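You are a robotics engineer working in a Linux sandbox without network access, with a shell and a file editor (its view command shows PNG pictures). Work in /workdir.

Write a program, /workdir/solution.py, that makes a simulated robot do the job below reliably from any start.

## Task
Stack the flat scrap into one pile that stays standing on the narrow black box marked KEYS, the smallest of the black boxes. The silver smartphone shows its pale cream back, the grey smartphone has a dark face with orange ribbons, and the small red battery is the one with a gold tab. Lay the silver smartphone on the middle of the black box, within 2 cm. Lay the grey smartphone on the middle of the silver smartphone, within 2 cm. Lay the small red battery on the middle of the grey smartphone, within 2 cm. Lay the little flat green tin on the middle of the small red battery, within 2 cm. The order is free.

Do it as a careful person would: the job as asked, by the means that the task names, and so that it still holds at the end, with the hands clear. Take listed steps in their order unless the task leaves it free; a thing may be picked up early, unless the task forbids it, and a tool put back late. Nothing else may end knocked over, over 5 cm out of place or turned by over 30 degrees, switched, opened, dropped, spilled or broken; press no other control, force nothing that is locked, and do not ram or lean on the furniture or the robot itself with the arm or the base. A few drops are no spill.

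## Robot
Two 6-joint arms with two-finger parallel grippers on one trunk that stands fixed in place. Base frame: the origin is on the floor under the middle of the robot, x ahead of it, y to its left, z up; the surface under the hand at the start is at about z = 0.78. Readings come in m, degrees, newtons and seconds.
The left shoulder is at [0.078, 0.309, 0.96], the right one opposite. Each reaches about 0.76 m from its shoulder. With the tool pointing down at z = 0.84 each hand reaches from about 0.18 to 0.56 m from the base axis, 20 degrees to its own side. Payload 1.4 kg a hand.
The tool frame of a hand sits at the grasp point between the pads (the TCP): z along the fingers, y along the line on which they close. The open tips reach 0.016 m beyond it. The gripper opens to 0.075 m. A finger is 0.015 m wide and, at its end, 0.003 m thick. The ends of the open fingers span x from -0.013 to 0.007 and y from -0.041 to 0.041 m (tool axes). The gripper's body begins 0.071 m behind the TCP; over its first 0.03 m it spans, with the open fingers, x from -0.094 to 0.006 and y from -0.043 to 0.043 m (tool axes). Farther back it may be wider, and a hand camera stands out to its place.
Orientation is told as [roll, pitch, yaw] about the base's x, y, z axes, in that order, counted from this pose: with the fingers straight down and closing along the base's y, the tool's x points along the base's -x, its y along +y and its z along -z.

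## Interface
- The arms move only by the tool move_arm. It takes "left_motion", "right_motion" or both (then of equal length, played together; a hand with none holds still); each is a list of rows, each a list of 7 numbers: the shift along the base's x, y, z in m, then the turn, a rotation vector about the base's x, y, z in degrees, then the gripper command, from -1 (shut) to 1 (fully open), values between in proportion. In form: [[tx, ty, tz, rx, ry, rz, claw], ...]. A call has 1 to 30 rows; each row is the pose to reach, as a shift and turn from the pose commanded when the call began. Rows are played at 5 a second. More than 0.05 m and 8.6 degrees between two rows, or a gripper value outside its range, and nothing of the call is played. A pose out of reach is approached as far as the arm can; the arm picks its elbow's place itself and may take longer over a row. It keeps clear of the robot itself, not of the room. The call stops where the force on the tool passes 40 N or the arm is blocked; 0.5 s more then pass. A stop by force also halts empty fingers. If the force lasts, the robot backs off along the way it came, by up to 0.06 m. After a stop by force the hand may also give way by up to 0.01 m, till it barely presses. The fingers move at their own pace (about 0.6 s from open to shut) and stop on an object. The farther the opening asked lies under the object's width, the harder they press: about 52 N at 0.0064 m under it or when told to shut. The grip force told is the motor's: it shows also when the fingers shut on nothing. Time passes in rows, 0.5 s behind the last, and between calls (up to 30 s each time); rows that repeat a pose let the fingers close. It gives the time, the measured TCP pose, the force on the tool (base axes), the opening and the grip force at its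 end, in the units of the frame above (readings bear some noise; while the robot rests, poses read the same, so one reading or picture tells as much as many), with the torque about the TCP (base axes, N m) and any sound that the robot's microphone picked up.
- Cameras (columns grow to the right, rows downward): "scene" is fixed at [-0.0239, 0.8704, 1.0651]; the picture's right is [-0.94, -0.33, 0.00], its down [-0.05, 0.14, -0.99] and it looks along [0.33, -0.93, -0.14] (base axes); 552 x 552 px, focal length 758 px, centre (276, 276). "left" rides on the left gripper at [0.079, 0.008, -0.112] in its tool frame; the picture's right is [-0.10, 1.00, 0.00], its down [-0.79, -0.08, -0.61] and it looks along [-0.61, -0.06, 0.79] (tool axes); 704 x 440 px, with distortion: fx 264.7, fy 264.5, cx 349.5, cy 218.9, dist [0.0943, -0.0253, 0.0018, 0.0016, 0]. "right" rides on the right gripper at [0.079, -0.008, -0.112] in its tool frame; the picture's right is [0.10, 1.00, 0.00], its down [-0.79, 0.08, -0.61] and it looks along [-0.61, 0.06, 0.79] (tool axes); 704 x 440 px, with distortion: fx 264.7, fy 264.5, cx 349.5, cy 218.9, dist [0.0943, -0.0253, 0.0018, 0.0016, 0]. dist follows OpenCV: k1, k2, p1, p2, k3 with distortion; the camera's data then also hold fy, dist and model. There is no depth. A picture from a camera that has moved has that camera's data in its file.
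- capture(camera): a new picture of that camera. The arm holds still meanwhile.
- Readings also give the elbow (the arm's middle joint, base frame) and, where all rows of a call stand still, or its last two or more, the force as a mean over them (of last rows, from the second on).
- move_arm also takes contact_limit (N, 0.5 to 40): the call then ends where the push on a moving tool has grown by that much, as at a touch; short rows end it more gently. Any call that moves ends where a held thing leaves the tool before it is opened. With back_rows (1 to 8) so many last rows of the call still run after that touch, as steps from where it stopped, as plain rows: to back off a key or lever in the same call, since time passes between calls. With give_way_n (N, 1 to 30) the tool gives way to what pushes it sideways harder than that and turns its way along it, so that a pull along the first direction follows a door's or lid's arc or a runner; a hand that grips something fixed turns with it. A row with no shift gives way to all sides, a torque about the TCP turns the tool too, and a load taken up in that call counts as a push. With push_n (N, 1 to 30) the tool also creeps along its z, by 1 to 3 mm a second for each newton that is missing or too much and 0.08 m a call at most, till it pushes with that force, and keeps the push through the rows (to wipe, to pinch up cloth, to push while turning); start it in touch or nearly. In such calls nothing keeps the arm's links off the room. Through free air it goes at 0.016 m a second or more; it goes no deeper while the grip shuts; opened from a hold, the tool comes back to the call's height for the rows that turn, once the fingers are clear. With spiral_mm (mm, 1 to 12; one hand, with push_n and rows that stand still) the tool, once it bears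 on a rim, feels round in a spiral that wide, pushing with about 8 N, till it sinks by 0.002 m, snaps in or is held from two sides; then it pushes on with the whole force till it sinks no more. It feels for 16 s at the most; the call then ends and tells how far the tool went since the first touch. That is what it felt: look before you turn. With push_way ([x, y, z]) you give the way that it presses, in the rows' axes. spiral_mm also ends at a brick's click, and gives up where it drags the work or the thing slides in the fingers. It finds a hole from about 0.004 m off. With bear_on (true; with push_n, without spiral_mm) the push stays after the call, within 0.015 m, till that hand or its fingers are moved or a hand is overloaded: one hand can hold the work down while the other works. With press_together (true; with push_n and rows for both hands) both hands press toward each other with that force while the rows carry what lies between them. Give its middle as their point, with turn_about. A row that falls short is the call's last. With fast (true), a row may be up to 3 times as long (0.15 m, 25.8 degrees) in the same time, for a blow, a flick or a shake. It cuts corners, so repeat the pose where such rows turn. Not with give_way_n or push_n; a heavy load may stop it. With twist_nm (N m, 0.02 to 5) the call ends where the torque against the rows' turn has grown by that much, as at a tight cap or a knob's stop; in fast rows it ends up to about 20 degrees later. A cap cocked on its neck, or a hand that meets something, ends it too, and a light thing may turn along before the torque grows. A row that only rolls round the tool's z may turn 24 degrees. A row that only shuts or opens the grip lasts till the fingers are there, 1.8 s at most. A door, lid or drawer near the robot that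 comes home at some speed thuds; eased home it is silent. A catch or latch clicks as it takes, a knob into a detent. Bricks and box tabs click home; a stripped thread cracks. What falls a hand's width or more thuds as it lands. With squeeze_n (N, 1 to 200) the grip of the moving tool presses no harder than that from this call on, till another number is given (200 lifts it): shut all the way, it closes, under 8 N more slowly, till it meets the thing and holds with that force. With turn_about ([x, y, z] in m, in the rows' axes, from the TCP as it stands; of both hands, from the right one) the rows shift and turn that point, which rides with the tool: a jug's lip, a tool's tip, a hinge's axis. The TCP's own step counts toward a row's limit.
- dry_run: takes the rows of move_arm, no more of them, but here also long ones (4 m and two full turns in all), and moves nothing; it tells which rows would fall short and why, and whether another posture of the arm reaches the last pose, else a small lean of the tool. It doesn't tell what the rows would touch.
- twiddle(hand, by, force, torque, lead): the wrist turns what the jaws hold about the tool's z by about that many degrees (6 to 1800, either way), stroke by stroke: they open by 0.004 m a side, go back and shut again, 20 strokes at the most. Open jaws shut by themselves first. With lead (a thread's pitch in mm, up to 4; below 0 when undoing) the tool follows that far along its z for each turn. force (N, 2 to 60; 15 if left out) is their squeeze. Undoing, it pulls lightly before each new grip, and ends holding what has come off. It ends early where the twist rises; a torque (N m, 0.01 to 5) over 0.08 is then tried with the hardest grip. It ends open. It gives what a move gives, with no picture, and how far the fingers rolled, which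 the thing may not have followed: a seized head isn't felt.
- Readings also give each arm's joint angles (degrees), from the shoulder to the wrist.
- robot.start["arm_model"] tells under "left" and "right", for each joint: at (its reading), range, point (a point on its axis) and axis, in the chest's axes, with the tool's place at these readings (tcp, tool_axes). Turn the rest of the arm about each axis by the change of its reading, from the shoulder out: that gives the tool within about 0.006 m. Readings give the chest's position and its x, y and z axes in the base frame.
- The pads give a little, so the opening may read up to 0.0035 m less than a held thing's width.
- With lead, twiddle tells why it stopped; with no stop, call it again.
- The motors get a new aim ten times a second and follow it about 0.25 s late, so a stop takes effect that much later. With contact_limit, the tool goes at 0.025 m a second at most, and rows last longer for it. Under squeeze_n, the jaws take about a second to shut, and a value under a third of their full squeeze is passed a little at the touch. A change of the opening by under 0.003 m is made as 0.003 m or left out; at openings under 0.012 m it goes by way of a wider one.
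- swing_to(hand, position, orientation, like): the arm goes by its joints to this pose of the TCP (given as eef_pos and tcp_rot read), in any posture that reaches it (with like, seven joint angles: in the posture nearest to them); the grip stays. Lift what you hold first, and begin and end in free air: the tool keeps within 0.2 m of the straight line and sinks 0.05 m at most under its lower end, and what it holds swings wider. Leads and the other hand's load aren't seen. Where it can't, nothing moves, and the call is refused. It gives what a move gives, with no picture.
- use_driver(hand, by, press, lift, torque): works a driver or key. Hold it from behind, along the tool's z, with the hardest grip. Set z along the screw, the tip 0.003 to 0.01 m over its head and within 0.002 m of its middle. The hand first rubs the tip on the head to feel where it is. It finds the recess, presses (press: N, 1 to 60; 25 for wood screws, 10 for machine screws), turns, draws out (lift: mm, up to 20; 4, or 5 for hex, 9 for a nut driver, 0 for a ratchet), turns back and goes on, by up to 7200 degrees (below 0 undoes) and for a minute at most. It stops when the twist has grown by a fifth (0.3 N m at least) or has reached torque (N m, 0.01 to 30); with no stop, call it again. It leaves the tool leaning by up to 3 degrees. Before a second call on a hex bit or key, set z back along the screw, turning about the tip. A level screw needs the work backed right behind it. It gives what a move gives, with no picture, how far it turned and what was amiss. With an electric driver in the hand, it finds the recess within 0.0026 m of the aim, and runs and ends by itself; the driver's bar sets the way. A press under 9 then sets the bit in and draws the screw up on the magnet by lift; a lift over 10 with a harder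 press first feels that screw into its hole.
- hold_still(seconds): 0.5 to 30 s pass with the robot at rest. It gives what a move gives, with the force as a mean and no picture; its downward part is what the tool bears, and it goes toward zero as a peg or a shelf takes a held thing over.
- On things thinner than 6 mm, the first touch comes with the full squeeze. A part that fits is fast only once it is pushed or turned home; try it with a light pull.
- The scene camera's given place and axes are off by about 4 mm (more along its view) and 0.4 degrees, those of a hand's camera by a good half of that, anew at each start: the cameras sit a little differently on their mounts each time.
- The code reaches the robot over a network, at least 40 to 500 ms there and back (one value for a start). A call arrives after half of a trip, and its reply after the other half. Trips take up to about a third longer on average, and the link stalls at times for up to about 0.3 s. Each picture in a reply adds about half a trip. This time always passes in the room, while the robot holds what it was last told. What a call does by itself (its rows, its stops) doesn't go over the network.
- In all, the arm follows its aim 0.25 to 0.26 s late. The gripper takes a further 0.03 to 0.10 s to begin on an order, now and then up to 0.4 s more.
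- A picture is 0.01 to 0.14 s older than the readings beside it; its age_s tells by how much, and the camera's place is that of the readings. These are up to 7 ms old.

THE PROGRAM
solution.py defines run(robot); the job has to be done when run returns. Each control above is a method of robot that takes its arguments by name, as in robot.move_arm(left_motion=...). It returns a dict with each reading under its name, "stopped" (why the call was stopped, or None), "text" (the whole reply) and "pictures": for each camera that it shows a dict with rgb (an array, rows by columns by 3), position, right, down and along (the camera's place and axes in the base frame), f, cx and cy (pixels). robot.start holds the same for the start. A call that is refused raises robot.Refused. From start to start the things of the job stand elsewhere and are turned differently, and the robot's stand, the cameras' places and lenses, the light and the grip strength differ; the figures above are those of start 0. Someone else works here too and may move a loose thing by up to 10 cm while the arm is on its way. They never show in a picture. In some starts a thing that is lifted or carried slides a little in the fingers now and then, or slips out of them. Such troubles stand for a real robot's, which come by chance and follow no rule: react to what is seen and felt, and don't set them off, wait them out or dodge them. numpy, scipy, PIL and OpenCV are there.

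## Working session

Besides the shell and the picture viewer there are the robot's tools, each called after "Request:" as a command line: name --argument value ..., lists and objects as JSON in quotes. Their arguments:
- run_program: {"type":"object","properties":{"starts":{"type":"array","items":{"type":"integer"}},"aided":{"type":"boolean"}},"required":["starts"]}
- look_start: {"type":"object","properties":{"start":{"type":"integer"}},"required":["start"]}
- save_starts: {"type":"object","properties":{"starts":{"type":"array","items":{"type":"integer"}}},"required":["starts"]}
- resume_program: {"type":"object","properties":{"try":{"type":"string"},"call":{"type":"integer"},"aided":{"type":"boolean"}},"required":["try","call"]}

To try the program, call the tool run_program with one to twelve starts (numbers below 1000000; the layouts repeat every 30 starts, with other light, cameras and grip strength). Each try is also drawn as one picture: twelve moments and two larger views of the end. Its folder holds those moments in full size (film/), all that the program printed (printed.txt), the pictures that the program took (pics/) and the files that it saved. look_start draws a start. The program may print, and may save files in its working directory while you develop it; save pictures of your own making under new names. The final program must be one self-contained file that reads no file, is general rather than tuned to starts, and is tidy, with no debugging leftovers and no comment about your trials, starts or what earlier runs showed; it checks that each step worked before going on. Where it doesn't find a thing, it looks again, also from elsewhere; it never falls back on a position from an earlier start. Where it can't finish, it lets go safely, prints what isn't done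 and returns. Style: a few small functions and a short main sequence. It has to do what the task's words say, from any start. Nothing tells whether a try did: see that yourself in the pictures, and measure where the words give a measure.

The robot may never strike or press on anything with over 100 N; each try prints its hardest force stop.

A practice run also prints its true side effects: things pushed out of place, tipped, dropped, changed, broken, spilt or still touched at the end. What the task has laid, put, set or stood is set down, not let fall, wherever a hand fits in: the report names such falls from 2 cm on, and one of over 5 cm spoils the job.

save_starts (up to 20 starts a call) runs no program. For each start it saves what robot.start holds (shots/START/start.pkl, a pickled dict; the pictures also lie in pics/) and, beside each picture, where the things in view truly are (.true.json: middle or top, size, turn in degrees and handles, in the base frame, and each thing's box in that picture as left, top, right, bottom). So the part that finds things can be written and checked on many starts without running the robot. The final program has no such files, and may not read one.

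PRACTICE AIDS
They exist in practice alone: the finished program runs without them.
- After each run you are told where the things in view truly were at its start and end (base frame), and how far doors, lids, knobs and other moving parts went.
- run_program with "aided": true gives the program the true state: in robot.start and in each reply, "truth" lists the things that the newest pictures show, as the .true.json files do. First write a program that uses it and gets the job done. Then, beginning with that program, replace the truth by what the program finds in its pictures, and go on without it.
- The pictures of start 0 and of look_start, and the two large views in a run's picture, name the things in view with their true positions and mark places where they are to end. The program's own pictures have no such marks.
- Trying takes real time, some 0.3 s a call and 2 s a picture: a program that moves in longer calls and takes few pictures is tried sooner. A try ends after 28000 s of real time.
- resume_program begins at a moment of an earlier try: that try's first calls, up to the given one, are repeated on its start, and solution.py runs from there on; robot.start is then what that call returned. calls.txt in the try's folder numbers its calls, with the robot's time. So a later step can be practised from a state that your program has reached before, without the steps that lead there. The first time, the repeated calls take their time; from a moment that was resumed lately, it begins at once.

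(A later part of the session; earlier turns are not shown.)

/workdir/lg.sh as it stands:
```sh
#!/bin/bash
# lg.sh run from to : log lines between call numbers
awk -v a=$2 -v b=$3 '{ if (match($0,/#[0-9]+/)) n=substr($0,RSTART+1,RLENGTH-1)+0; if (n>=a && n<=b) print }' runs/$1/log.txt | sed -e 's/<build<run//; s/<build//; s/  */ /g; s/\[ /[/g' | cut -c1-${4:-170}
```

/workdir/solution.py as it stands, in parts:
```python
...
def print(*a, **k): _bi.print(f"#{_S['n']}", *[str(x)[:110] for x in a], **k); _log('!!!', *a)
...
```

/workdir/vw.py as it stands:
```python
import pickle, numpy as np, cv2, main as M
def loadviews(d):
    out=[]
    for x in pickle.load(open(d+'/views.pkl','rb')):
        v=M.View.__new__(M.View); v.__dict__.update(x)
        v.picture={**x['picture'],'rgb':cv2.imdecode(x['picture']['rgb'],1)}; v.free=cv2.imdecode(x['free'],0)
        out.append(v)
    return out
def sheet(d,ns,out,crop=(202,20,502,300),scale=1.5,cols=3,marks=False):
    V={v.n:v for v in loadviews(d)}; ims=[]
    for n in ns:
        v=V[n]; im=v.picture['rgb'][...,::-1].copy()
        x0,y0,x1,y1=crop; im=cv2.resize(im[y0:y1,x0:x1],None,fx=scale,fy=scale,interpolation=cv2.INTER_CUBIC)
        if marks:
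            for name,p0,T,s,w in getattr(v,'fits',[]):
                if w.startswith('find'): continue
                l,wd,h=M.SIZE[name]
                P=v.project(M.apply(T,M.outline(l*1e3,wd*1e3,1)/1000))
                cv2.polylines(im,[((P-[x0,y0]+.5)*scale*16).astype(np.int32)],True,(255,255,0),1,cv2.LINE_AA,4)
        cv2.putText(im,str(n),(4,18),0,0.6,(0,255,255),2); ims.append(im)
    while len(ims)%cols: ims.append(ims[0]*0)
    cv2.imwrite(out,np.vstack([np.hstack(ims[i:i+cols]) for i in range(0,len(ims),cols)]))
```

Request:
run_program --starts '[328,329,331,332,333,335,337,342,343,346,355,356]'

```text
start 328: the program ran to its end; ended at 573 s after 363 calls; force stops 0; side effects: none; picture: runs/034_start328/film.png
truly, at the start (base frame, m): old smartphone middle [0.511, 0.197, 0.784], turned -90.0 degrees; spares box middle [0.422, -0.018, 0.79], turned -143.0 degrees; old smartphone middle [0.42, -0.17, 0.783], turned -90.0 degrees; small scrap battery middle [0.442, 0.103, 0.782], turned -90.0 degrees; solder wick tin middle [0.482, -0.21, 0.783], turned 54.0 degrees; phone display middle [0.42, -0.168, 0.795], turned -93.0 degrees; iron cord middle [0.652, -0.302, 0.786]; charging socket middle [0.655, 0.045, 0.781], turned -80.0 degrees; SIM adapter middle [0.732, -0.277, 0.781], turned 4.0 degrees; station heat knob middle [0.749, -0.286, 0.807], turned to -120.0 degrees (shut -120.0, open 120.0)
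truly, at the end (base frame, m): old smartphone middle [0.425, -0.019, 0.804], turned -142.0 degrees; spares box middle [0.423, -0.017, 0.79], turned -143.0 degrees; old smartphone middle [0.425, -0.019, 0.811], turned -145.0 degrees; small scrap battery middle [0.419, -0.023, 0.82], turned -82.0 degrees; solder wick tin middle [0.419, -0.023, 0.826], turned 98.0 degrees; iron cord middle [0.652, -0.302, 0.786]
truly, parts that move: station heat knob turns from -120 (shut) to 120 (open) degrees: -120 at the start, -120 to -120 on the way, -120 at the end; station power switch turns from -10 (shut) to 10 (open) degrees: -10 at the start, -10 to -10 on the way, -10 at the end
#246 Setback: the tin has moved.
#363 The pile stands.

start 329: the program ran to its end; ended at 542 s after 324 calls; force stops 0; side effects: none; picture: runs/034_start329/film.png
truly, at the start (base frame, m): old smartphone middle [0.388, 0.182, 0.784], turned -90.0 degrees; spares box middle [0.369, -0.049, 0.79], turned 161.0 degrees; old smartphone middle [0.37, -0.17, 0.783], turned -90.0 degrees; small scrap battery middle [0.399, 0.049, 0.782], turned -90.0 degrees; solder wick tin middle [0.485, -0.146, 0.783], turned 67.0 degrees; phone display middle [0.37, -0.168, 0.795], turned -93.0 degrees; USB cable middle [0.67, 0.232, 1.118]; USB cable plug middle [0.668, 0.228, 0.898], turned -92.0 degrees; USB cable middle [0.689, 0.238, 1.101]; USB cable plug middle [0.689, 0.23, 0.863], turned -100.0 degrees; USB cable middle [0.712, 0.234, 1.096]; masking tape roll middle [0.668, 0.349, 0.928], turned 0.0 degrees
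truly, at the end (base frame, m): old smartphone middle [0.368, -0.046, 0.804], turned -154.0 degrees; spares box middle [0.369, -0.049, 0.79], turned 162.0 degrees; old smartphone middle [0.369, -0.045, 0.811], turned 159.0 degrees; small scrap battery middle [0.361, -0.041, 0.82], turned -138.0 degrees; solder wick tin middle [0.361, -0.039, 0.826], turned -137.0 degrees; iron cord middle [0.602, -0.302, 0.786]; phone display middle [0.37, -0.047, 0.823], turned 158.0 degrees; iron rest middle [0.615, -0.565, 0.8], turned -90.0 degrees; card reader middle [0.651, 0.318, 0.784], turned -178.0 degrees
#324 The pile stands.

start 331: the program ran to its end; ended at 521 s after 325 calls; force stops 0; side effects: none; picture: runs/034_start331/film.png
truly, at the start (base frame, m): old smartphone middle [0.48, 0.202, 0.784], turned -90.0 degrees; spares box middle [0.462, -0.022, 0.79], turned -178.0 degrees; old smartphone middle [0.42, -0.17, 0.783], turned -90.0 degrees; small scrap battery middle [0.587, 0.125, 0.782], turned -90.0 degrees; solder wick tin middle [0.544, -0.195, 0.783], turned -166.0 degrees; phone display middle [0.42, -0.168, 0.795], turned -93.0 degrees; USB cable plug middle [0.718, 0.228, 0.898], turned -92.0 degrees; charging socket middle [0.655, 0.045, 0.781], turned -80.0 degrees; masking tape roll middle [0.718, 0.349, 0.928], turned 0.0 degrees; USB cable plug middle [0.739, 0.23, 0.863], turned -100.0 degrees; USB cable middle [0.72, 0.232, 1.118]; card reader middle [0.701, 0.318, 0.784], turned -178.0 degrees; flux syringe middle [0.728, 0.242, 0.789], turned -155.0 degrees; USB cable middle [0.739, 0.238, 1.101]; iron cord middle [0.652, -0.302, 0.786]; USB cable plug middle [0.76, 0.218, 0.859], turned -90.0 degrees
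truly, at the end (base frame, m): old smartphone middle [0.462, -0.02, 0.804], turned 2.0 degrees; spares box middle [0.463, -0.022, 0.79], turned -178.0 degrees; old smartphone middle [0.458, -0.022, 0.811], turned 180.0 degrees; small scrap battery middle [0.452, -0.024, 0.82], turned -119.0 degrees; solder wick tin middle [0.452, -0.025, 0.826], turned -119.0 degrees; iron cord middle [0.652, -0.302, 0.786]; soldering iron middle [0.665, -0.574, 0.811], turned 0.0 degrees
truly, parts that move: station heat knob turns from -120 (shut) to 120 (open) degrees: -120 at the start, -120 to -120 on the way, -120 at the end; station power switch turns from -10 (shut) to 10 (open) degrees: -10 at the start, -10 to -10 on the way, -10 at the end
#325 The pile stands.

start 332: the program ran to its end; ended at 778 s after 433 calls; force stops 0; side effects: none; picture: runs/034_start332/film.png
truly, at the start (base frame, m): old smartphone middle [0.469, 0.078, 0.784], turned -90.0 degrees; spares box middle [0.422, -0.051, 0.79], turned -42.0 degrees; old smartphone middle [0.42, -0.17, 0.783], turned -90.0 degrees; small scrap battery middle [0.565, 0.13, 0.782], turned -90.0 degrees; solder wick tin middle [0.509, -0.191, 0.783], turned -22.0 degrees; phone display middle [0.42, -0.168, 0.795], turned -93.0 degrees; iron cord middle [0.652, -0.302, 0.786]; USB cable plug middle [0.718, 0.228, 0.898], turned -92.0 degrees; SIM adapter middle [0.732, -0.277, 0.781], turned 4.0 degrees; station heat knob middle [0.749, -0.286, 0.807], turned to -120.0 degrees (shut -120.0, open 120.0); USB cable plug middle [0.739, 0.23, 0.863], turned -100.0 degrees; USB cable middle [0.72, 0.232, 1.118]
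truly, at the end (base frame, m): old smartphone middle [0.421, -0.051, 0.804], turned -42.0 degrees; spares box middle [0.423, -0.052, 0.79], turned -42.0 degrees; old smartphone middle [0.424, -0.052, 0.811], turned 137.0 degrees; small scrap battery middle [0.418, -0.045, 0.82], turned -161.0 degrees; solder wick tin middle [0.418, -0.044, 0.826], turned 20.0 degrees; phone display middle [0.425, -0.055, 0.823], turned 135.0 degrees; soldering iron middle [0.665, -0.574, 0.811], turned 0.0 degrees; iron cord middle [0.652, -0.302, 0.786]
truly, parts that move: station heat knob turns from -120 (shut) to 120 (open) degrees: -120 at the start, -120 to -120 on the way, -120 at the end; station power switch turns from -10 (shut) to 10 (open) degrees: -10 at the start, -10 to -10 on the way, -10 at the end
#31 Setback: the silver phone has moved.
#93 Setback: the left hand has lost its hold.
#433 The pile stands.

start 333: the program ran to its end; ended at 508 s after 363 calls; force stops 0; side effects: none; picture: runs/034_start333/film.png
truly, at the start (base frame, m): old smartphone middle [0.347, 0.037, 0.784], turned -90.0 degrees; spares box middle [0.26, -0.185, 0.79], turned -89.0 degrees; old smartphone middle [0.32, -0.22, 0.783], turned -90.0 degrees; small scrap battery middle [0.412, 0.007, 0.782], turned -90.0 degrees; solder wick tin middle [0.413, -0.068, 0.783], turned 0.0 degrees; phone display middle [0.32, -0.218, 0.795], turned -93.0 degrees; charging socket middle [0.545, 0.176, 0.781], turned -40.0 degrees; earphone bud middle [0.596, 0.172, 1.078], turned -91.0 degrees; charging socket middle [0.555, -0.005, 0.781], turned -80.0 degrees; iron cord middle [0.552, -0.352, 0.786]; USB cable plug middle [0.618, 0.178, 0.898], turned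 -92.0 degrees; USB cable plug middle [0.639, 0.18, 0.863], turned -100.0 degrees; USB cable middle [0.62, 0.182, 1.118]; flux syringe middle [0.628, 0.192, 0.789], turned -155.0 degrees; USB cable middle [0.639, 0.188, 1.101]; USB cable plug middle [0.66, 0.168, 0.859], turned -90.0 degrees
truly, at the end (base frame, m): old smartphone middle [0.262, -0.184, 0.804], turned -90.0 degrees; spares box middle [0.26, -0.186, 0.79], turned -89.0 degrees; old smartphone middle [0.26, -0.186, 0.811], turned 89.0 degrees; small scrap battery middle [0.262, -0.178, 0.82], turned -30.0 degrees; solder wick tin middle [0.264, -0.177, 0.826], turned -30.0 degrees; phone display middle [0.259, -0.189, 0.823], turned 88.0 degrees; iron cord middle [0.552, -0.352, 0.786]; soldering iron middle [0.565, -0.624, 0.811], turned 0.0 degrees; card reader middle [0.601, 0.268, 0.784], turned -178.0 degrees; earphone bud middle [0.596, 0.172, 1.078], turned -91.0 degrees; iron rest middle [0.565, -0.615, 0.8], turned -90.0 degrees; station heat knob middle [0.649, -0.336, 0.807], turned to -120.0 degrees (shut -120.0, open 120.0); SIM adapter middle [0.632, -0.327, 0.781], turned 4.0 degrees; USB cable plug middle [0.618, 0.178, 0.898], turned -92.0 degrees; USB cable middle [0.62, 0.182, 1.118]; USB cable middle [0.639, 0.188, 1.101]
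truly, parts that move: station heat knob turns from -120 (shut) to 120 (open) degrees: -120 at the start, -120 to -120 on the way, -120 at the end; station power switch turns from -10 (shut) to 10 (open) degrees: -10 at the start, -10 to -10 on the way, -10 at the end
#24 via bench: grey phone
#363 The pile stands.

start 335: the program ran to its end; ended at 520 s after 303 calls; force stops 0; side effects: none; picture: runs/034_start335/film.png
truly, at the start (base frame, m): old smartphone middle [0.429, 0.175, 0.784], turned -90.0 degrees; spares box middle [0.495, -0.107, 0.79], turned -35.0 degrees; old smartphone middle [0.37, -0.22, 0.783], turned -90.0 degrees; small scrap battery middle [0.472, 0.021, 0.782], turned -90.0 degrees; solder wick tin middle [0.437, -0.169, 0.783], turned 145.0 degrees; phone display middle [0.37, -0.218, 0.795], turned -93.0 degrees; iron cord middle [0.602, -0.352, 0.786]; masking tape roll middle [0.668, 0.299, 0.928], turned 0.0 degrees; sticker film middle [0.728, -0.247, 0.781], turned -166.0 degrees; plastic card middle [0.715, -0.294, 0.78], turned -178.0 degrees; SIM adapter middle [0.746, -0.204, 0.78], turned -147.0 degrees; card reader middle [0.651, 0.268, 0.784], turned -178.0 degrees
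truly, at the end (base frame, m): old smartphone middle [0.497, -0.106, 0.804], turned -35.0 degrees; spares box middle [0.496, -0.107, 0.79], turned -35.0 degrees; old smartphone middle [0.495, -0.106, 0.811], turned -51.0 degrees; small scrap battery middle [0.5, -0.114, 0.82], turned 11.0 degrees; solder wick tin middle [0.498, -0.115, 0.826], turned -168.0 degrees; iron cord middle [0.602, -0.352, 0.786]; phone display middle [0.494, -0.105, 0.823], turned -53.0 degrees; card reader middle [0.651, 0.268, 0.784], turned -178.0 degrees
truly, parts that move: station heat knob turns from -120 (shut) to 120 (open) degrees: -120 at the start, -120 to -120 on the way, -120 at the end; station power switch turns from -10 (shut) to 10 (open) degrees: -10 at the start, -10 to -10 on the way, -10 at the end
#303 The pile stands.

start 337: the program ran to its end; ended at 573 s after 365 calls; force stops 0; side effects: none; picture: runs/034_start337/film.png
truly, at the start (base frame, m): old smartphone middle [0.439, 0.188, 0.784], turned -90.0 degrees; spares box middle [0.409, -0.063, 0.79], turned 76.0 degrees; old smartphone middle [0.42, -0.17, 0.783], turned -90.0 degrees; small scrap battery middle [0.448, 0.052, 0.782], turned -90.0 degrees; solder wick tin middle [0.56, -0.053, 0.783], turned -11.0 degrees; phone display middle [0.42, -0.168, 0.795], turned -93.0 degrees
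truly, at the end (base frame, m): old smartphone middle [0.409, -0.063, 0.804], turned -103.0 degrees; spares box middle [0.409, -0.063, 0.79], turned 76.0 degrees; old smartphone middle [0.409, -0.065, 0.811], turned 75.0 degrees; small scrap battery middle [0.415, -0.058, 0.82], turned -27.0 degrees; solder wick tin middle [0.419, -0.058, 0.826], turned 59.0 degrees; phone display middle [0.409, -0.066, 0.823], turned 75.0 degrees; iron cord middle [0.652, -0.302, 0.786]; soldering iron middle [0.665, -0.574, 0.811], turned 0.0 degrees
truly, parts that move: station heat knob turns from -120 (shut) to 120 (open) degrees: -120 at the start, -120 to -120 on the way, -120 at the end; station power switch turns from -10 (shut) to 10 (open) degrees: -10 at the start, -10 to -10 on the way, -10 at the end
#29 Setback: the silver phone has moved.
#365 The pile stands.

start 342: the program ran to its end; ended at 416 s after 322 calls; force stops 0; side effects: none; picture: runs/034_start342/film.png
truly, at the start (base frame, m): old smartphone middle [0.413, 0.11, 0.784], turned -90.0 degrees; spares box middle [0.449, -0.151, 0.79], turned -162.0 degrees; old smartphone middle [0.37, -0.22, 0.783], turned -90.0 degrees; small scrap battery middle [0.53, -0.02, 0.782], turned -90.0 degrees; solder wick tin middle [0.536, -0.205, 0.783], turned 155.0 degrees; phone display middle [0.37, -0.218, 0.795], turned -93.0 degrees; iron cord middle [0.602, -0.352, 0.786]; masking tape roll middle [0.668, 0.299, 0.928], turned 0.0 degrees; earphone bud middle [0.646, 0.172, 1.078], turned -91.0 degrees; SIM adapter middle [0.682, -0.327, 0.781], turned 4.0 degrees; card reader middle [0.651, 0.268, 0.784], turned -178.0 degrees; station heat knob middle [0.699, -0.336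, 0.807], turned to -120.0 degrees (shut -120.0, open 120.0)
truly, at the end (base frame, m): old smartphone middle [0.449, -0.151, 0.804], turned -164.0 degrees; spares box middle [0.449, -0.151, 0.79], turned -162.0 degrees; old smartphone middle [0.446, -0.152, 0.811], turned 16.0 degrees; small scrap battery middle [0.455, -0.154, 0.82], turned -104.0 degrees; solder wick tin middle [0.455, -0.153, 0.826], turned 76.0 degrees; phone display middle [0.444, -0.156, 0.823], turned 13.0 degrees; iron cord middle [0.602, -0.352, 0.786]; masking tape roll middle [0.668, 0.299, 0.928], turned 0.0 degrees; soldering iron middle [0.615, -0.624, 0.811], turned 0.0 degrees; card reader middle [0.651, 0.268, 0.784], turned -178.0 degrees; earphone bud middle [0.646, 0.172, 1.078], turned -91.0 degrees
truly, parts that move: station heat knob turns from -120 (shut) to 120 (open) degrees: -120 at the start, -120 to -120 on the way, -120 at the end; station power switch turns from -10 (shut) to 10 (open) degrees: -10 at the start, -10 to -10 on the way, -10 at the end
#322 The pile stands.

start 343: the program ran to its end; ended at 629 s after 359 calls; force stops 0; side effects: none; picture: runs/034_start343/film.png
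truly, at the start (base frame, m): old smartphone middle [0.572, 0.171, 0.784], turned -90.0 degrees; spares box middle [0.398, 0.012, 0.79], turned 170.0 degrees; old smartphone middle [0.42, -0.12, 0.783], turned -90.0 degrees; small scrap battery middle [0.433, 0.078, 0.782], turned -90.0 degrees; solder wick tin middle [0.552, 0.034, 0.783], turned -70.0 degrees; phone display middle [0.42, -0.118, 0.795], turned -93.0 degrees; USB cable plug middle [0.718, 0.278, 0.898], turned -92.0 degrees; charging socket middle [0.655, 0.095, 0.781], turned -80.0 degrees; masking tape roll middle [0.718, 0.399, 0.928], turned 0.0 degrees; USB cable plug middle [0.739, 0.28, 0.863], turned -100.0 degrees; USB cable middle [0.72, 0.282, 1.118]; card reader middle [0.701, 0.368, 0.784], turned -178.0 degrees; flux syringe middle [0.728, 0.292, 0.789], turned -155.0 degrees; USB cable middle [0.739, 0.288, 1.101]; USB cable plug middle [0.76, 0.268, 0.859], turned -90.0 degrees; USB cable middle [0.762, 0.284, 1.096]
truly, at the end (base frame, m): old smartphone middle [0.398, 0.016, 0.804], turned -9.0 degrees; spares box middle [0.398, 0.012, 0.79], turned 170.0 degrees; old smartphone middle [0.397, 0.016, 0.811], turned 154.0 degrees; small scrap battery middle [0.394, 0.017, 0.82], turned -143.0 degrees; solder wick tin middle [0.392, 0.018, 0.826], turned -40.0 degrees; soldering iron middle [0.665, -0.524, 0.811], turned 0.0 degrees; iron rest middle [0.665, -0.515, 0.8], turned -90.0 degrees; phone display middle [0.403, 0.013, 0.823], turned 153.0 degrees
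truly, parts that move: station heat knob turns from -120 (shut) to 120 (open) degrees: -120 at the start, -120 to -120 on the way, -120 at the end; station power switch turns from -10 (shut) to 10 (open) degrees: -10 at the start, -10 to -10 on the way, -10 at the end
#33 Setback: the silver phone has moved.
#359 The pile stands.

start 346: the program ran to its end; ended at 824 s after 495 calls; force stops 0; side effects: none; picture: runs/034_start346/film.png
truly, at the start (base frame, m): old smartphone middle [0.425, 0.202, 0.784], turned -90.0 degrees; spares box middle [0.38, 0.014, 0.79], turned 39.0 degrees; old smartphone middle [0.37, -0.12, 0.783], turned -90.0 degrees; small scrap battery middle [0.46, 0.049, 0.782], turned -90.0 degrees; solder wick tin middle [0.539, 0.02, 0.783], turned -17.0 degrees; phone display middle [0.37, -0.118, 0.795], turned -93.0 degrees; charging socket middle [0.605, 0.095, 0.781], turned -80.0 degrees; USB cable plug middle [0.668, 0.278, 0.898], turned -92.0 degrees; USB cable plug middle [0.689, 0.28, 0.863], turned -100.0 degrees; USB cable middle [0.67, 0.282, 1.118]; iron cord middle [0.602, -0.252, 0.786]; flux syringe middle [0.678, 0.292, 0.789], turned -155.0 degrees; USB cable middle [0.689, 0.288, 1.101]; USB cable plug middle [0.71, 0.268, 0.859], turned -90.0 degrees; masking tape roll middle [0.668, 0.399, 0.928], turned 0.0 degrees; card reader middle [0.651, 0.368, 0.784], turned -178.0 degrees
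truly, at the end (base frame, m): old smartphone middle [0.38, 0.015, 0.804], turned 40.0 degrees; spares box middle [0.38, 0.014, 0.79], turned 39.0 degrees; old smartphone middle [0.38, 0.015, 0.811], turned -141.0 degrees; small scrap battery middle [0.363, 0.013, 0.82], turned -80.0 degrees; solder wick tin middle [0.368, 0.006, 0.826], turned -96.0 degrees; soldering iron middle [0.615, -0.524, 0.811], turned 0.0 degrees; iron rest middle [0.615, -0.515, 0.8], turned -90.0 degrees; iron cord middle [0.602, -0.252, 0.786]; card reader middle [0.651, 0.368, 0.784], turned -178.0 degrees
truly, parts that move: station heat knob turns from -120 (shut) to 120 (open) degrees: -120 at the start, -120 to -120 on the way, -120 at the end; station power switch turns from -10 (shut) to 10 (open) degrees: -10 at the start, -10 to -10 on the way, -10 at the end
#305 Setback: the tin has not stayed where it was laid.
#356 Setback: the battery isn't where the tin can be laid on it.
#406 Setback: the tin isn't seen or can't be taken.
#428 Setback: the tin isn't seen or can't be taken.
#451 Setback: the tin isn't seen or can't be taken.
#473 Setback: the tin isn't seen or can't be taken.
#495 Setback: the tin isn't seen or can't be taken.
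#495 CAPPED

start 355: the program ran to its end; ended at 521 s after 335 calls; force stops 0; side effects: none; picture: runs/034_start355/film.png
truly, at the start (base frame, m): old smartphone middle [0.392, 0.151, 0.784], turned -90.0 degrees; spares box middle [0.412, -0.026, 0.79], turned 122.0 degrees; old smartphone middle [0.37, -0.12, 0.783], turned -90.0 degrees; small scrap battery middle [0.517, 0.193, 0.782], turned -90.0 degrees; solder wick tin middle [0.515, 0.016, 0.783], turned -21.0 degrees; phone display middle [0.37, -0.118, 0.795], turned -93.0 degrees; USB cable plug middle [0.668, 0.278, 0.898], turned -92.0 degrees; USB cable middle [0.67, 0.282, 1.118]; USB cable middle [0.689, 0.288, 1.101]; iron cord middle [0.602, -0.252, 0.786]; USB cable middle [0.712, 0.284, 1.096]
truly, at the end (base frame, m): old smartphone middle [0.412, -0.025, 0.804], turned -58.0 degrees; spares box middle [0.413, -0.026, 0.79], turned 122.0 degrees; old smartphone middle [0.41, -0.028, 0.811], turned -58.0 degrees; small scrap battery middle [0.413, -0.034, 0.82], turned -164.0 degrees; solder wick tin middle [0.414, -0.035, 0.826], turned 15.0 degrees; soldering iron middle [0.615, -0.524, 0.811], turned 0.0 degrees; iron rest middle [0.615, -0.515, 0.8], turned -90.0 degrees; iron cord middle [0.602, -0.252, 0.786]
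truly, parts that move: station heat knob turns from -120 (shut) to 120 (open) degrees: -120 at the start, -120 to -120 on the way, -120 at the end; station power switch turns from -10 (shut) to 10 (open) degrees: -10 at the start, -10 to -10 on the way, -10 at the end
#335 The pile stands.

start 356: the program ran to its end; ended at 489 s after 318 calls; force stops 0; side effects: none; picture: runs/034_start356/film.png
truly, at the start (base frame, m): old smartphone middle [0.407, 0.117, 0.784], turned -90.0 degrees; spares box middle [0.313, -0.062, 0.79], turned -86.0 degrees; old smartphone middle [0.37, -0.12, 0.783], turned -90.0 degrees; small scrap battery middle [0.482, 0.169, 0.782], turned -90.0 degrees; solder wick tin middle [0.503, -0.148, 0.783], turned -131.0 degrees; phone display middle [0.37, -0.118, 0.795], turned -93.0 degrees; iron cord middle [0.602, -0.252, 0.786]; charging socket middle [0.605, 0.095, 0.781], turned -80.0 degrees; SIM adapter middle [0.682, -0.227, 0.781], turned 4.0 degrees; USB cable plug middle [0.668, 0.278, 0.898], turned -92.0 degrees; plastic card middle [0.715, -0.194, 0.78], turned -178.0 degrees; sticker film middle [0.728, -0.147, 0.781], turned -166.0 degrees; USB cable middle [0.67, 0.282, 1.118]; USB cable middle [0.689, 0.288, 1.101]; soldering station middle [0.738, -0.256, 0.805], turned -148.0 degrees; USB cable plug middle [0.689, 0.28, 0.863], turned -100.0 degrees
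truly, at the end (base frame, m): old smartphone middle [0.313, -0.059, 0.804], turned -116.0 degrees; spares box middle [0.314, -0.062, 0.79], turned -86.0 degrees; old smartphone middle [0.311, -0.06, 0.811], turned -89.0 degrees; small scrap battery middle [0.31, -0.068, 0.82], turned 152.0 degrees; solder wick tin middle [0.31, -0.067, 0.826], turned -28.0 degrees; soldering iron middle [0.615, -0.524, 0.811], turned 0.0 degrees; phone display middle [0.311, -0.058, 0.823], turned -90.0 degrees; iron rest middle [0.615, -0.515, 0.8], turned -90.0 degrees; iron cord middle [0.602, -0.252, 0.786]; card reader middle [0.651, 0.368, 0.784], turned -178.0 degrees
truly, parts that move: station power switch turns from -10 (shut) to 10 (open) degrees: -10 at the start, -10 to -10 on the way, -10 at the end; station heat knob turns from -120 (shut) to 120 (open) degrees: -120 at the start, -120 to -120 on the way, -120 at the end
#318 The pile stands.
```

```bash
cd /workdir && cp main.py solution.py && export OMP_NUM_THREADS=1; grep "FOUND\|PLAN\|!!!" runs/034_start346/log.txt | cut -c1-160 | head -32; ./lg.sh 034_start346 266 306 150; python -c "
import vw
V=vw.loadviews('runs/034_start346'); print([v.n for v in V if 230<v.n<410])"
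```

```text
FOUND box [391.8  11.9 800.   39.4   0.    0. ]
FOUND silver phone [436.3 202.7 788.  -89.6   0.    0. ]
FOUND grey phone [ 382.6 -124.9  789.5  -90.2    0.     0. ]
FOUND battery [473.2  47.5 785.  -90.1   0.    0. ]
FOUND tin [553.6  18.4 786.  -16.6   0.    0. ]
PLAN silver phone left [0. 0. 0.] open 0.074 strain [-1.1 -0.9 -4.6 -1.6] [-0.2 -0.3 -5.6 -1.3] to [391.8  11.9 808.   39.4   0.    0. ] cpu 0.9
PLAN grey phone right [180. -10.   0.] open 0.072 strain [-1.7 -1.3 -4.  -2.1] [ 0.  -0.6 -5.8 -6.2] to [ 391.4   13.4  817.5 -140.3    0.     0. ] cpu 0.6
PLAN battery left [ 90. -10.   0.] open 0.066 strain [ 0.4 -0.5 -6.2 -4.3] [-0.4 -0.5 -5.4 -2.9] to [384.9  10.3 822.5 -80.    0.    0. ] cpu 0.1
PLAN tin right [ 90. -38.   0.] open 0.051 strain [ 0.7 -1.3 -6.5 -3.5] [-1.9 -2.6 -3.8 -4.2] to [386.2  11.8 828.5 -79.9   0.    0. ] cpu 0.1
!!! Setback: the tin has not stayed where it was laid.
FOUND box [391.4  11.9 800.   39.5   0.    0. ]
FOUND silver phone [391.6  13.2 808.   40.    0.    0. ]
FOUND grey phone [ 391.5   13.1  817.5 -140.     0.     0. ]
FOUND battery [386.5  12.1 822.5 -79.8   0.    0. ]
FOUND tin [393.7  17.5 828.5 100.7   0.    0. ]
PLAN tin right [-90. -20.   0.] open 0.051 strain [-0.5 -1.2 -5.2 -4.3] [-0.7 -1.3 -5.1 -4.2] to [386.5  12.1 828.5 100.2   0.    0. ] cpu 0.0
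!!! Setback: the battery isn't where the tin can be laid on it.
FOUND box [391.4  11.9 800.   39.5   0.    0. ]
FOUND silver phone [391.6  13.2 808.   40.    0.    0. ]
FOUND grey phone [ 391.5   13.1  817.5 -140.     0.     0. ]
FOUND battery [387.2  23.8 822.5 -79.4   0.    0. ]
FOUND tin [380.2   3.8 828.5  84.9   0.    0. ]
!!! Setback: the tin isn't seen or can't be taken.
FOUND box [391.4  11.9 800.   39.5   0.    0. ]
FOUND silver phone [391.6  13.2 808.   40.    0.    0. ]
FOUND grey phone [ 391.5   13.1  817.5 -140.     0.     0. ]
FOUND battery [387.2  23.8 822.5 -79.4   0.    0. ]
FOUND tin [380.2   4.  828.5  84.3   0.    0. ]
!!! Setback: the tin isn't seen or can't be taken.
FOUND box [391.4  11.9 800.   39.5   0.    0. ]
FOUND silver phone [391.6  13.2 808.   40.    0.    0. ]
FOUND grey phone [ 391.5   13.1  817.5 -140.     0.     0. ]
 #266 t375.1 r move<travel<carry n16 ask[-129.4 -1.5 3.6] got[-125.1 0.2 12.5] rot[0.8 0.2 0.3] z83.9 F[3.8, 2.5, 0.0] o0.0279 g52.4
LOOK #268 specks 1643 change[-3.7 6.6 1.4 1.5 -0.7 0. ] err[3. 2.3 3.9 3. -1.5 -1.7] tipz 85.4
 guess tin s=0.76 at[431.7 20.7 871.7 -80.3 2.3 0.9]
 guess battery s=0.77 at[386.5 12.1 822.5 -79.8 0. 0. ]
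 #269 t378.6 r move<travel<carry n4 ask[-45.1 -8.2 -9.9] got[-46.9 -9. -9.2] rot[-0.3 0.3 0.1] z76.1 F[3.7, 4.5, -0.8] o0.0279 g52.8
 #271 t380.9 r move<settle<place n3 ask[1.8 0.9 -13.8] got[2.9 3.6 -2.3] rot[0.9 -0.8 0.1] z73.8 F[0.6, 0.2, 2.4] o0.0279 g52.3
 #272 t382.1 r move<settle<place n3 ask[-1.1 -2.7 -11.5] got[-1.1 -3.4 -13.5] rot[-0.1 0. -0.3] z60.2 F[1.7, 3.5, 0.8] o0.0279 g52.4
 #273 t383.2 r move<settle<place n2 ask[0. 0.7 2. ] got[-0.7 0.7 -0.3] rot[-0.1 -0.1 -0.2] z59.9 F[0.4, 0.0, 1.2] o0.0279 g52.6
 #274 t384.2 r move<settle<place n2 ask[0.7 0. 2.3] got[0.1 -0.2 -0.3] rot[0. 0.3 0.2] z59.6 F[0.0, 0.2, -0.6] o0.0279 g52.4
LOOK #275 specks 1436 change[-1.9 1. -0.6 0.1 -0. 0.2] err[1.1 3.4 3.3 3.1 -1.5 -1.5] tipz 59.0
 guess tin s=0.72 at[384. 12.9 845.2 -79.5 0.2 -0.3]
 #276 t386.2 r move<settle<place n2 ask[2.5 -0.7 -3.8] got[2.2 0.6 0.6] rot[0.2 -0.4 0.1] z59.6 F[-1.4, -1.4, 0.8] o0.0279 g52.4
 #277 t387.2 r move<settle<place n2 ask[0.3 -1.3 -4.4] got[0.6 -0.7 -3.8] rot[0. -0.2 0.1] z55.8 F[-0.3, 0.5, 1.8] o0.0279 g52.4
LOOK #278 specks 1380 change[-0.3 0.1 0.1 0.1 0. 0.1] err[0.8 3.5 3.5 3.2 -1.5 -1.4] tipz 56.0
 guess tin s=0.72 at[386.6 12.9 842.2 -78.5 0. 0.2]
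 #279 t389.2 r lower<place<transfer n2 ask[-0. -0.5 -5.5] got[-2. -2.5 -8.7] rot[-0.4 0.7 0.3] z47.2 F[-1.5, -2.1, 0.8] o0.0279 g52.1
 #280 t390.2 r lower<place<transfer n2 ask[2. 2. -2.] got[4.5 3.2 1. ] rot[0.5 -0.4 -0.3] z48.3 F[-0.4, -0.6, 0.6] o0.0279 g52.3
 #281 t391.2 r lower<place<transfer n2 ask[0. 0. -2.4] got[-0.3 0.2 -2.5] rot[0. 0. 0.] z45.8 F[0.4, 0.8, 2.6] o0.0279 g52.5
 #282 t392.2 r lower<place<transfer n2 ask[0. 0. -2.] got[0.3 0.1 -1.8] rot[0. 0. 0.] z44.0 F[0.2, 0.7, 1.7] o0.0279 g52.3
 #283 t393.2 r lower<place<transfer n2 ask[0. 0. -2.] got[0.4 0.4 -0.5] rot[0.2 -0.2 -0.1] z43.5 F[-0.6, 0.3, 2.4] o0.0279 g52.6
 #284 t394.3 r lower<place<transfer n2 ask[0. 0. -2.] got[0.9 1.1 0.1] rot[0.2 -0.3 0. ] z43.6 F[-0.7, -0.1, 3.5] o0.0279 g52.1
 #285 t395.3 r lower<place<transfer n2 ask[0. 0. -2.] got[1.1 1.4 -0.2] rot[0.3 -0.2 -0. ] z43.4 F[-1.1, 0.0, 4.0] o0.0279 g52.8
 #286 t396.3 r lower<place<transfer n2 ask[0. 0. -2.] got[1.4 1.3 0. ] rot[0.3 -0.4 -0. ] z43.5 F[0.3, 0.5, 3.5] o0.0279 g52.5
 #287 t397.3 r lower<place<transfer n2 ask[0. 0. 8.] got[0. -0.6 0.2] rot[-0.1 0.1 -0.1] z43.7 F[0.2, 0.5, 0.7] o0.0279 g52.5
 #288 t398.3 r lift<let_go<place n2 ask[0. 0. 1.2] got[0. -0.1 0. ] rot[0. 0. 0.] z43.7 F[0.0, 0.1, -0.2] o0.0279 g52.5
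 #289 t399.3 r lift<let_go<place n2 ask[0. 0.1 1.2] got[-0.5 -0.2 0. ] rot[-0.2 0.2 -0. ] z43.7 F[-0.6, -1.2, -1.0] o0.0279 g51.6
 #290 t400.3 r lift<let_go<place n2 ask[0.5 0.3 1.2] got[-0.2 -0.6 0. ] rot[-0.4 0.3 -0. ] z43.6 F[-0.9, -1.9, -0.6] o0.0279 g52.4
 #291 t401.3 r lift<let_go<place n2 ask[0.7 0.9 1.2] got[-0.4 -0.1 0.1] rot[-0.4 0.3 0.1] z43.7 F[1.0, 1.8, 0.5] o0.0279 g52.4
 #292 t402.3 r lift<let_go<place n2 ask[1.1 1. 1.2] got[0.3 -0.2 0.1] rot[-0.3 0.2 0. ] z43.9 F[2.1, 3.2, -0.6] o0.0279 g51.7
 #293 t403.3 r lift<let_go<place n2 ask[0.8 1.2 1.2] got[-0.3 0.3 0.1] rot[-0.3 0.2 0. ] z44.0 F[1.0, 1.1, -0.7] o0.0279 g52.5
 #294 t404.4 r lift<let_go<place n2 ask[1.1 0.9 1.2] got[0.1 0.1 0. ] rot[-0.3 0.2 0. ] z44.0 F[0.1, 0.2, -0.8] o0.0279 g52.5
 #295 t405.4 r lift<let_go<place n2 ask[1. 0.8 1.2] got[0.6 0.1 0.2] rot[0. 0. -0.1] z44.2 F[1.1, 2.1, -0.9] o0.0279 g52.7
 #296 t406.4 r lift<let_go<place n2 ask[0.4 0.7 1.2] got[-0.1 -0.2 0. ] rot[-0. 0.1 0. ] z44.2 F[-0.4, -1.3, -2.1] o0.0279 g52.5
 #297 t407.4 r lift<let_go<place n2 ask[0.5 0.9 1.2] got[0.9 0.9 1.8] rot[-0.1 0.1 -0.1] z46.0 F[0.7, 1.7, -1.9] o0.0279 g52.8
 #298 t409.4 r set_opening<let_go<place n6 ask[0. 0. 0.] got[0. 0. 0.1] rot[0.1 -0.1 0.1] z46.1 F[0.2, 0.4, -0.7] o0.0418 g0.1
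 #299 t410.4 r lift<let_go<place n2 ask[0. 0. 4.] got[-1.1 -1.2 0.3] rot[-0.3 0.2 0. ] z46.4 F[2.1, 3.6, -3.1] o0.0418 g0.1
 #300 t411.4 r lift<let_go<place n2 ask[1.1 1.2 4. ] got[1. 0.9 4.4] rot[-0.1 0.1 -0.1] z50.8 F[-0.2, 0.9, -2.3] o0.0418 g0.0
 #301 t412.4 r lift<let_go<place n2 ask[0.1 0.3 4. ] got[0.7 0.8 3.2] rot[0. 0. -0.1] z54.0 F[-0.1, 0.3, -2.6] o0.0418 g0.0
 #302 t413.4 r lift<let_go<place n2 ask[-0.6 -0.5 4. ] got[-0.6 -0.6 4.5] rot[0.1 0. -0. ] z58.5 F[0.0, 0.1, -2.0] o0.0418 g0.0
 #303 t415.0 r move<travel<let_go n5 ask[0. 0. 30.] got[0.8 0.3 29.3] rot[-0.1 -0. 0. ] z87.8 F[0.5, 0.4, -2.2] o0.0418 g0.1
LOOK #305 specks 1679 change[0.1 0.3 0. -0. 0. -0. ] err[0.8 3.8 3.5 3.2 -1.5 -1.5] tipz 87.9
 FIT locate<confirm<place tin s=0.42 own[-0. 1.3 -2. -13.7 7.1 5.9] at[386.2 16.2 826.5 -71.7 7.7 -13.4]
 guess tin s=0.69 at[394.8 17.8 828.5 99.6 0. 0. ]
 guess tin s=0.69 at[394.8 17.8 828.5 -80.3 0. 0. ]
 guess tin s=0.65 at[395. 17.5 828.5 105.1 0. 0. ]
 guess tin s=0.65 at[395. 17.5 828.5 -74.8 0. 0. ]
 guess tin s=0.53 at[394.5 18.2 828.5 88.8 0. 0. ]
 guess tin s=0.53 at[394.5 18.2 828.5 -91.1 0. 0. ]
!!! Setback: the tin has not stayed where it was laid.
 #306 t419.2 r move<travel<survey n3 ask[0. 0. 12.1] got[-0.1 0.3 11.6] rot[-0. -0. 0.] z99.5 F[-1.0, -1.4, -2.3] o0.0418 g0.1
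[235, 240, 243, 254, 264, 268, 275, 278, 305, 309, 312, 315, 320, 323, 326, 331, 333, 338, 345, 352, 356, 386, 389, 392, 397, 400, 403, 409]
```

```bash
cd /workdir && export OMP_NUM_THREADS=1; ./lg.sh 034_start346 331 384 150 | grep -v "guess"; python -c "
import vw
vw.sheet('runs/034_start346',[278,305,338,345,352,356],'s346.png',crop=(252,60,452,240),scale=2.4,cols=3)"
```

```text
LOOK #331 specks 1809 change[1.4 -2.6 -0.2 0.9 0.4 0.1] err[4.2 3.1 2.2 2.4 -1.8 -2.3] tipz 77.8
 FIT locate<confirm<pick tin s=0.67 own[-0.3 1.9 2.1 1.5 0.7 -0.5] at[392.2 17.1 830.6 99.3 0.7 1.5]
 FIT locate<confirm<pick tin s=0.67 own[0.3 -1.9 2. -1.5 -0.3 0.1] at[392.2 17.1 830.5 -80.1 -0.3 -1.5]
 #332 t489.2 r move<settle<pick n2 ask[-3.1 6.9 -0.3] got[-2. 7.5 -0.4] rot[0.2 -0.2 0.1] z77.4 F[1.6, 0.4, -0.2] o0.0508 g0.0
LOOK #333 specks 1870 change[-0.3 0.1 -0.2 -0. 0. -0.1] err[3.9 3.2 2. 2.4 -1.8 -2.4] tipz 77.2
 FIT locate<confirm<pick tin s=0.67 own[-0.2 2.2 2.4 1.9 0.2 -0.1] at[391.8 17.1 830.9 99.8 0.2 1.9]
 FIT locate<confirm<pick tin s=0.67 own[0.3 -2.2 2.3 -1.8 -0.1 0.5] at[391.8 17.1 830.8 -80.1 -0.1 -1.8]
 #334 t492.9 r move<settle<pick n4 ask[-0.9 -0.8 -19.7] got[0.4 1.1 -15.5] rot[0.3 -0.3 -0.1] z61.7 F[-0.5, 0.1, 1.9] o0.0508 g0.1
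 #335 t493.9 r move<settle<pick n2 ask[-1.3 -1.9 -4.2] got[-2.3 -3. -7.3] rot[-0.1 0.2 -0.1] z54.4 F[-0.7, -1.1, 0.6] o0.0508 g0.0
 #336 t494.9 r move<settle<pick n2 ask[1. 1.1 3.1] got[-0.4 0.3 1.3] rot[-0.2 0.3 -0. ] z55.7 F[-2.8, -4.0, -1.8] o0.0508 g0.2
 #337 t495.9 r move<settle<pick n2 ask[1.4 0.8 1.8] got[1.8 1.6 1. ] rot[0.1 -0.2 -0. ] z56.7 F[-0.2, -0.4, 0.7] o0.0508 g0.0
LOOK #338 specks 1692 change[0.2 -0.3 -0.2 -0. 0. 0. ] err[4.1 2.9 1.8 2.4 -1.7 -2.4] tipz 56.5
 FIT locate<confirm<pick tin s=0.68 own[-0.1 1.2 1. 1. -0.3 0.2] at[393.2 17.4 829.5 99.9 -0.3 1. ]
 FIT locate<confirm<pick tin s=0.68 own[0.1 -1.2 1. -0.9 0.3 0.6] at[393.2 17.4 829.5 -80.1 0.3 -0.9]
 #339 t499.0 r lower<straddle<pick n2 ask[-0.3 -0.5 -4.6] got[0.1 0.1 -2.5] rot[0. -0. 0.1] z54.0 F[-3.0, -3.5, -0.2] o0.0508 g0.0
 #340 t500.0 r lower<straddle<pick n2 ask[-0.4 -0.6 -3.6] got[1. 0.8 0. ] rot[0.2 -0.3 0.1] z54.0 F[0.0, 0.0, 1.8] o0.0508 g0.0
 #341 t501.1 r lower<straddle<pick n2 ask[0. 0. -3.6] got[0. -0.3 -3.9] rot[-0.1 0.2 -0. ] z50.1 F[0.4, 0.8, 1.7] o0.0508 g0.0
 #342 t502.1 r lower<straddle<pick n2 ask[-1.4 -1.1 -2. ] got[-1.6 -1.4 -3.4] rot[0. -0. 0.1] z46.7 F[-0.4, 0.0, 1.0] o0.0508 g0.0
 #343 t503.1 r lower<straddle<pick n2 ask[0. 0. -2.] got[-0.1 -0.3 -2.4] rot[0.1 0. -0.1] z44.3 F[2.0, 2.3, 1.0] o0.0508 g0.0
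 #344 t505.1 r set_opening<pick<transfer n6 ask[0. 0. 0.] got[0.2 -0.1 -0.1] rot[-0.1 -0. -0. ] z44.2 F[-1.7, -2.7, 1.5] o0.0282 g52.4
LOOK #345 specks 1613 change[-0.5 0.4 0. 0.1 -0.1 0.1] err[3.7 3.4 1.8 2.5 -1.8 -2.2] tipz 44.2
 FIT pick<transfer tin s=0.66 own[0.1 1.9 0. 0. 0. 0.1] at[392.5 17.4 828.5 99.8 0. 0. ]
CORRECT right [-0. 0.2 0. ] -> [-0.8 -5.9 138.3]
 #346 t507.1 r lift<pick<transfer n2 ask[0. 0. 4.] got[-0.4 0.1 0.4] rot[-0. 0.1 0.1] z44.6 F[-2.7, -3.4, -0.7] o0.0282 g52.2
 #347 t508.1 r lift<pick<transfer n2 ask[0.4 -0.1 4. ] got[-1.6 -2.1 0.8] rot[-0.5 0.6 0.1] z45.4 F[-2.7, -3.7, -0.2] o0.0282 g52.3
 #348 t509.2 r lift<pick<transfer n2 ask[2. 2. 4.] got[0.4 0.4 0.1] rot[-0.4 0.4 -0.2] z45.5 F[-0.4, -1.6, -1.3] o0.0282 g52.2
 #349 t510.2 r lift<pick<transfer n2 ask[1.6 1.6 4. ] got[2.3 2.5 4.2] rot[-0. 0.1 -0.2] z49.7 F[-0.6, -0.8, 0.0] o0.0282 g52.5
 #350 t511.2 r lift<pick<transfer n2 ask[-0.7 -0.9 4. ] got[0.3 -0.3 2.5] rot[0.1 -0.2 0. ] z52.2 F[3.2, 3.6, -1.3] o0.0282 g52.1
LOOK #352 specks 1674 change[-0.1 0.2 -0.4 -0.1 0.1 -0.1] err[3.6 3.7 1.4 2.3 -1.7 -2.3] tipz 51.8
 #353 t514.7 r move<travel<carry n4 ask[0. 0. 25.] got[-1. -0.7 22.5] rot[-0.2 0.3 0. ] z74.3 F[0.0, -0.1, -1.8] o0.0282 g52.2
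 #354 t515.8 r move<travel<carry n2 ask[9.2 -5.3 2.5] got[8.4 -4.2 4.7] rot[-0.3 -0.3 -0. ] z79.0 F[-1.1, -0.1, -2.5] o0.0282 g52.0
LOOK #356 specks 1924 change[-1.3 1.2 0.5 -0. -0.1 0.2] err[2.2 4.9 1.9 2.3 -1.8 -2.1] tipz 79.6
 FIT locate<confirm<aim battery s=0.41 own[1. 1. -1.5 15. -23. -12. ] at[389.9 12.8 821. -95.8 -20.9 18.2]
!!! Setback: the battery isn't where the tin can be laid on it.
 #358 t521.4 r lower<put_down<run n2 ask[-5.4 3.3 -6. ] got[-1.6 2.4 -2.8] rot[0.2 -0.5 0.4] z77.1 F[6.8, 7.5, 0.0] o0.0282 g52.6
 #359 t522.4 r lower<put_down<run n2 ask[-3.8 0.9 -6. ] got[-3.7 0.4 -3.5] rot[0.1 -0.2 -0.3] z73.6 F[1.6, 2.0, 0.0] o0.0282 g52.3
 #360 t523.4 r lower<put_down<run n2 ask[-0.1 0.5 -6. ] got[0.2 1.5 -2.9] rot[0.5 -0.3 -0.2] z70.7 F[1.1, 0.5, 0.9] o0.0282 g52.0
 #361 t524.4 r lower<put_down<run n2 ask[-0.3 -1. -6. ] got[0.3 0.3 -1.5] rot[0.6 -0.4 0. ] z69.2 F[0.0, -0.4, 0.6] o0.0282 g51.1
 #362 t525.4 r lower<put_down<run n2 ask[0. 0. -6.] got[-0.7 0.2 -5.7] rot[-0.1 0.1 -0. ] z63.5 F[0.8, -0.3, 1.5] o0.0282 g52.4
 #363 t526.4 r lower<put_down<run n2 ask[0.1 -1.5 -6. ] got[-0.8 -1.3 -6.8] rot[0. 0.3 0.1] z56.8 F[-2.0, -1.9, 0.0] o0.0282 g51.9
 #364 t527.4 r lower<put_down<run n2 ask[0.9 -0.2 -5. ] got[1.2 1.1 -3.6] rot[0.2 0.1 0.1] z53.1 F[-0.4, 1.1, 2.4] o0.0282 g52.3
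 #365 t528.4 r lower<put_down<run n2 ask[-0.3 -1.3 -3.6] got[2. 1.4 -0.3] rot[0.5 -0.5 0.1] z52.8 F[2.7, 2.1, 4.4] o0.0282 g51.9
 #366 t529.4 r lower<put_down<run n2 ask[0. 0. -3.5] got[1.6 1.4 -0.6] rot[0.4 -0.3 -0. ] z52.2 F[2.3, 1.6, 5.3] o0.0282 g52.1
 #367 t530.4 r lower<put_down<run n2 ask[-3.9 -4.1 -3.2] got[-0.4 0.5 -0.5] rot[1.1 -1.3 0.1] z51.7 F[-1.0, -0.2, 5.0] o0.0282 g51.7
 #368 t531.4 r lower<put_down<run n2 ask[-3.5 -4.6 -3. ] got[1. -1.7 0.3] rot[0.9 -1.2 -0.1] z52.0 F[-2.3, -1.9, 4.1] o0.0282 g51.8
 #369 t532.4 r lower<put_down<run n2 ask[-4.5 -2.9 -3.1] got[-0.8 0.3 0. ] rot[0.6 -0.8 -0. ] z52.0 F[-1.7, -2.4, 5.6] o0.0282 g52.2
 #370 t533.4 r lower<put_down<run n2 ask[-3.7 -3.2 -3.1] got[-0.1 -0.4 -0.2] rot[0.6 -0.8 -0.1] z51.8 F[1.4, 2.3, 8.0] o0.0282 g51.9
 #371 t534.4 r lower<put_down<run n2 ask[0. 0. 19.5] got[-10.4 -10. 2.1] rot[-2.5 2.7 0.1] z54.0 F[-0.1, -0.6, 3.4] o0.0282 g51.8
 #372 t535.4 r lift<let_go<put_down n2 ask[0. 0. 1.2] got[-1.1 -1.1 0.3] rot[-0.2 0.2 0. ] z54.3 F[-0.9, -1.1, 1.0] o0.0282 g52.1
 #373 t536.4 r lift<let_go<put_down n2 ask[1.1 1.1 1.2] got[-3.9 -2.7 0.4] rot[-1. 1. 0.1] z54.8 F[1.3, 1.8, 2.1] o0.0282 g51.6
 #374 t537.4 r lift<let_go<put_down n2 ask[5. 3.8 1.2] got[1.3 -0.8 0.2] rot[-0.9 1. -0.1] z55.0 F[0.2, -0.3, 1.9] o0.0282 g52.4
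 #375 t539.4 r set_opening<let_go<put_down n6 ask[0. 0. 0.] got[-0.1 0.1 0. ] rot[0. 0. 0.] z55.0 F[-0.8, -0.9, 0.8] o0.0422 g0.1
 #376 t540.4 r lift<let_go<put_down n2 ask[0. 0. 4.] got[-0.1 0. 0.1] rot[-0. -0. 0.1] z55.1 F[-1.8, -2.0, 0.0] o0.0422 g0.0
 #377 t541.4 r lift<let_go<put_down n2 ask[0.1 0. 4. ] got[-1. -1.1 1.9] rot[-0.3 0.3 0.1] z57.0 F[-3.0, -1.5, 0.7] o0.0422 g0.0
 #378 t542.4 r lift<let_go<put_down n2 ask[1.1 1.1 4. ] got[1.3 0.9 2.9] rot[-0.1 0.2 -0. ] z59.9 F[3.5, 4.2, -0.4] o0.0422 g0.0
 #379 t543.4 r lift<let_go<put_down n2 ask[-0.2 0.2 4. ] got[-1.5 -0.1 0.2] rot[-0.4 0.4 0.1] z60.1 F[-0.7, -1.3, -3.1] o0.0422 g0.0
 #380 t544.4 r lift<let_go<put_down n2 ask[1.3 0.3 4. ] got[1.6 0.4 3. ] rot[-0.2 0.3 -0.1] z63.1 F[1.7, 0.7, -0.7] o0.0422 g0.2
 #381 t546.0 r move<travel<let_go n5 ask[0. 0. 30.] got[0.3 -0.5 28. ] rot[0. -0. 0.] z91.1 F[-0.3, -0.3, -2.7] o0.0422 g0.1
 #383 t548.2 r move<travel<survey n2 ask[0. 0. 8.8] got[-0.7 -0.4 7.9] rot[-0.1 0.1 -0. ] z99.1 F[0.4, 0.3, -2.6] o0.0422 g0.0
 #384 t551.0 r move<travel<survey n11 ask[-131.1 -94.9 73.6] got[-128.3 -91.8 81.5] rot[1.5 -0.9 0.6] z181.8 F[0.4, 1.2, 0.0] o0.075 g0.1
```

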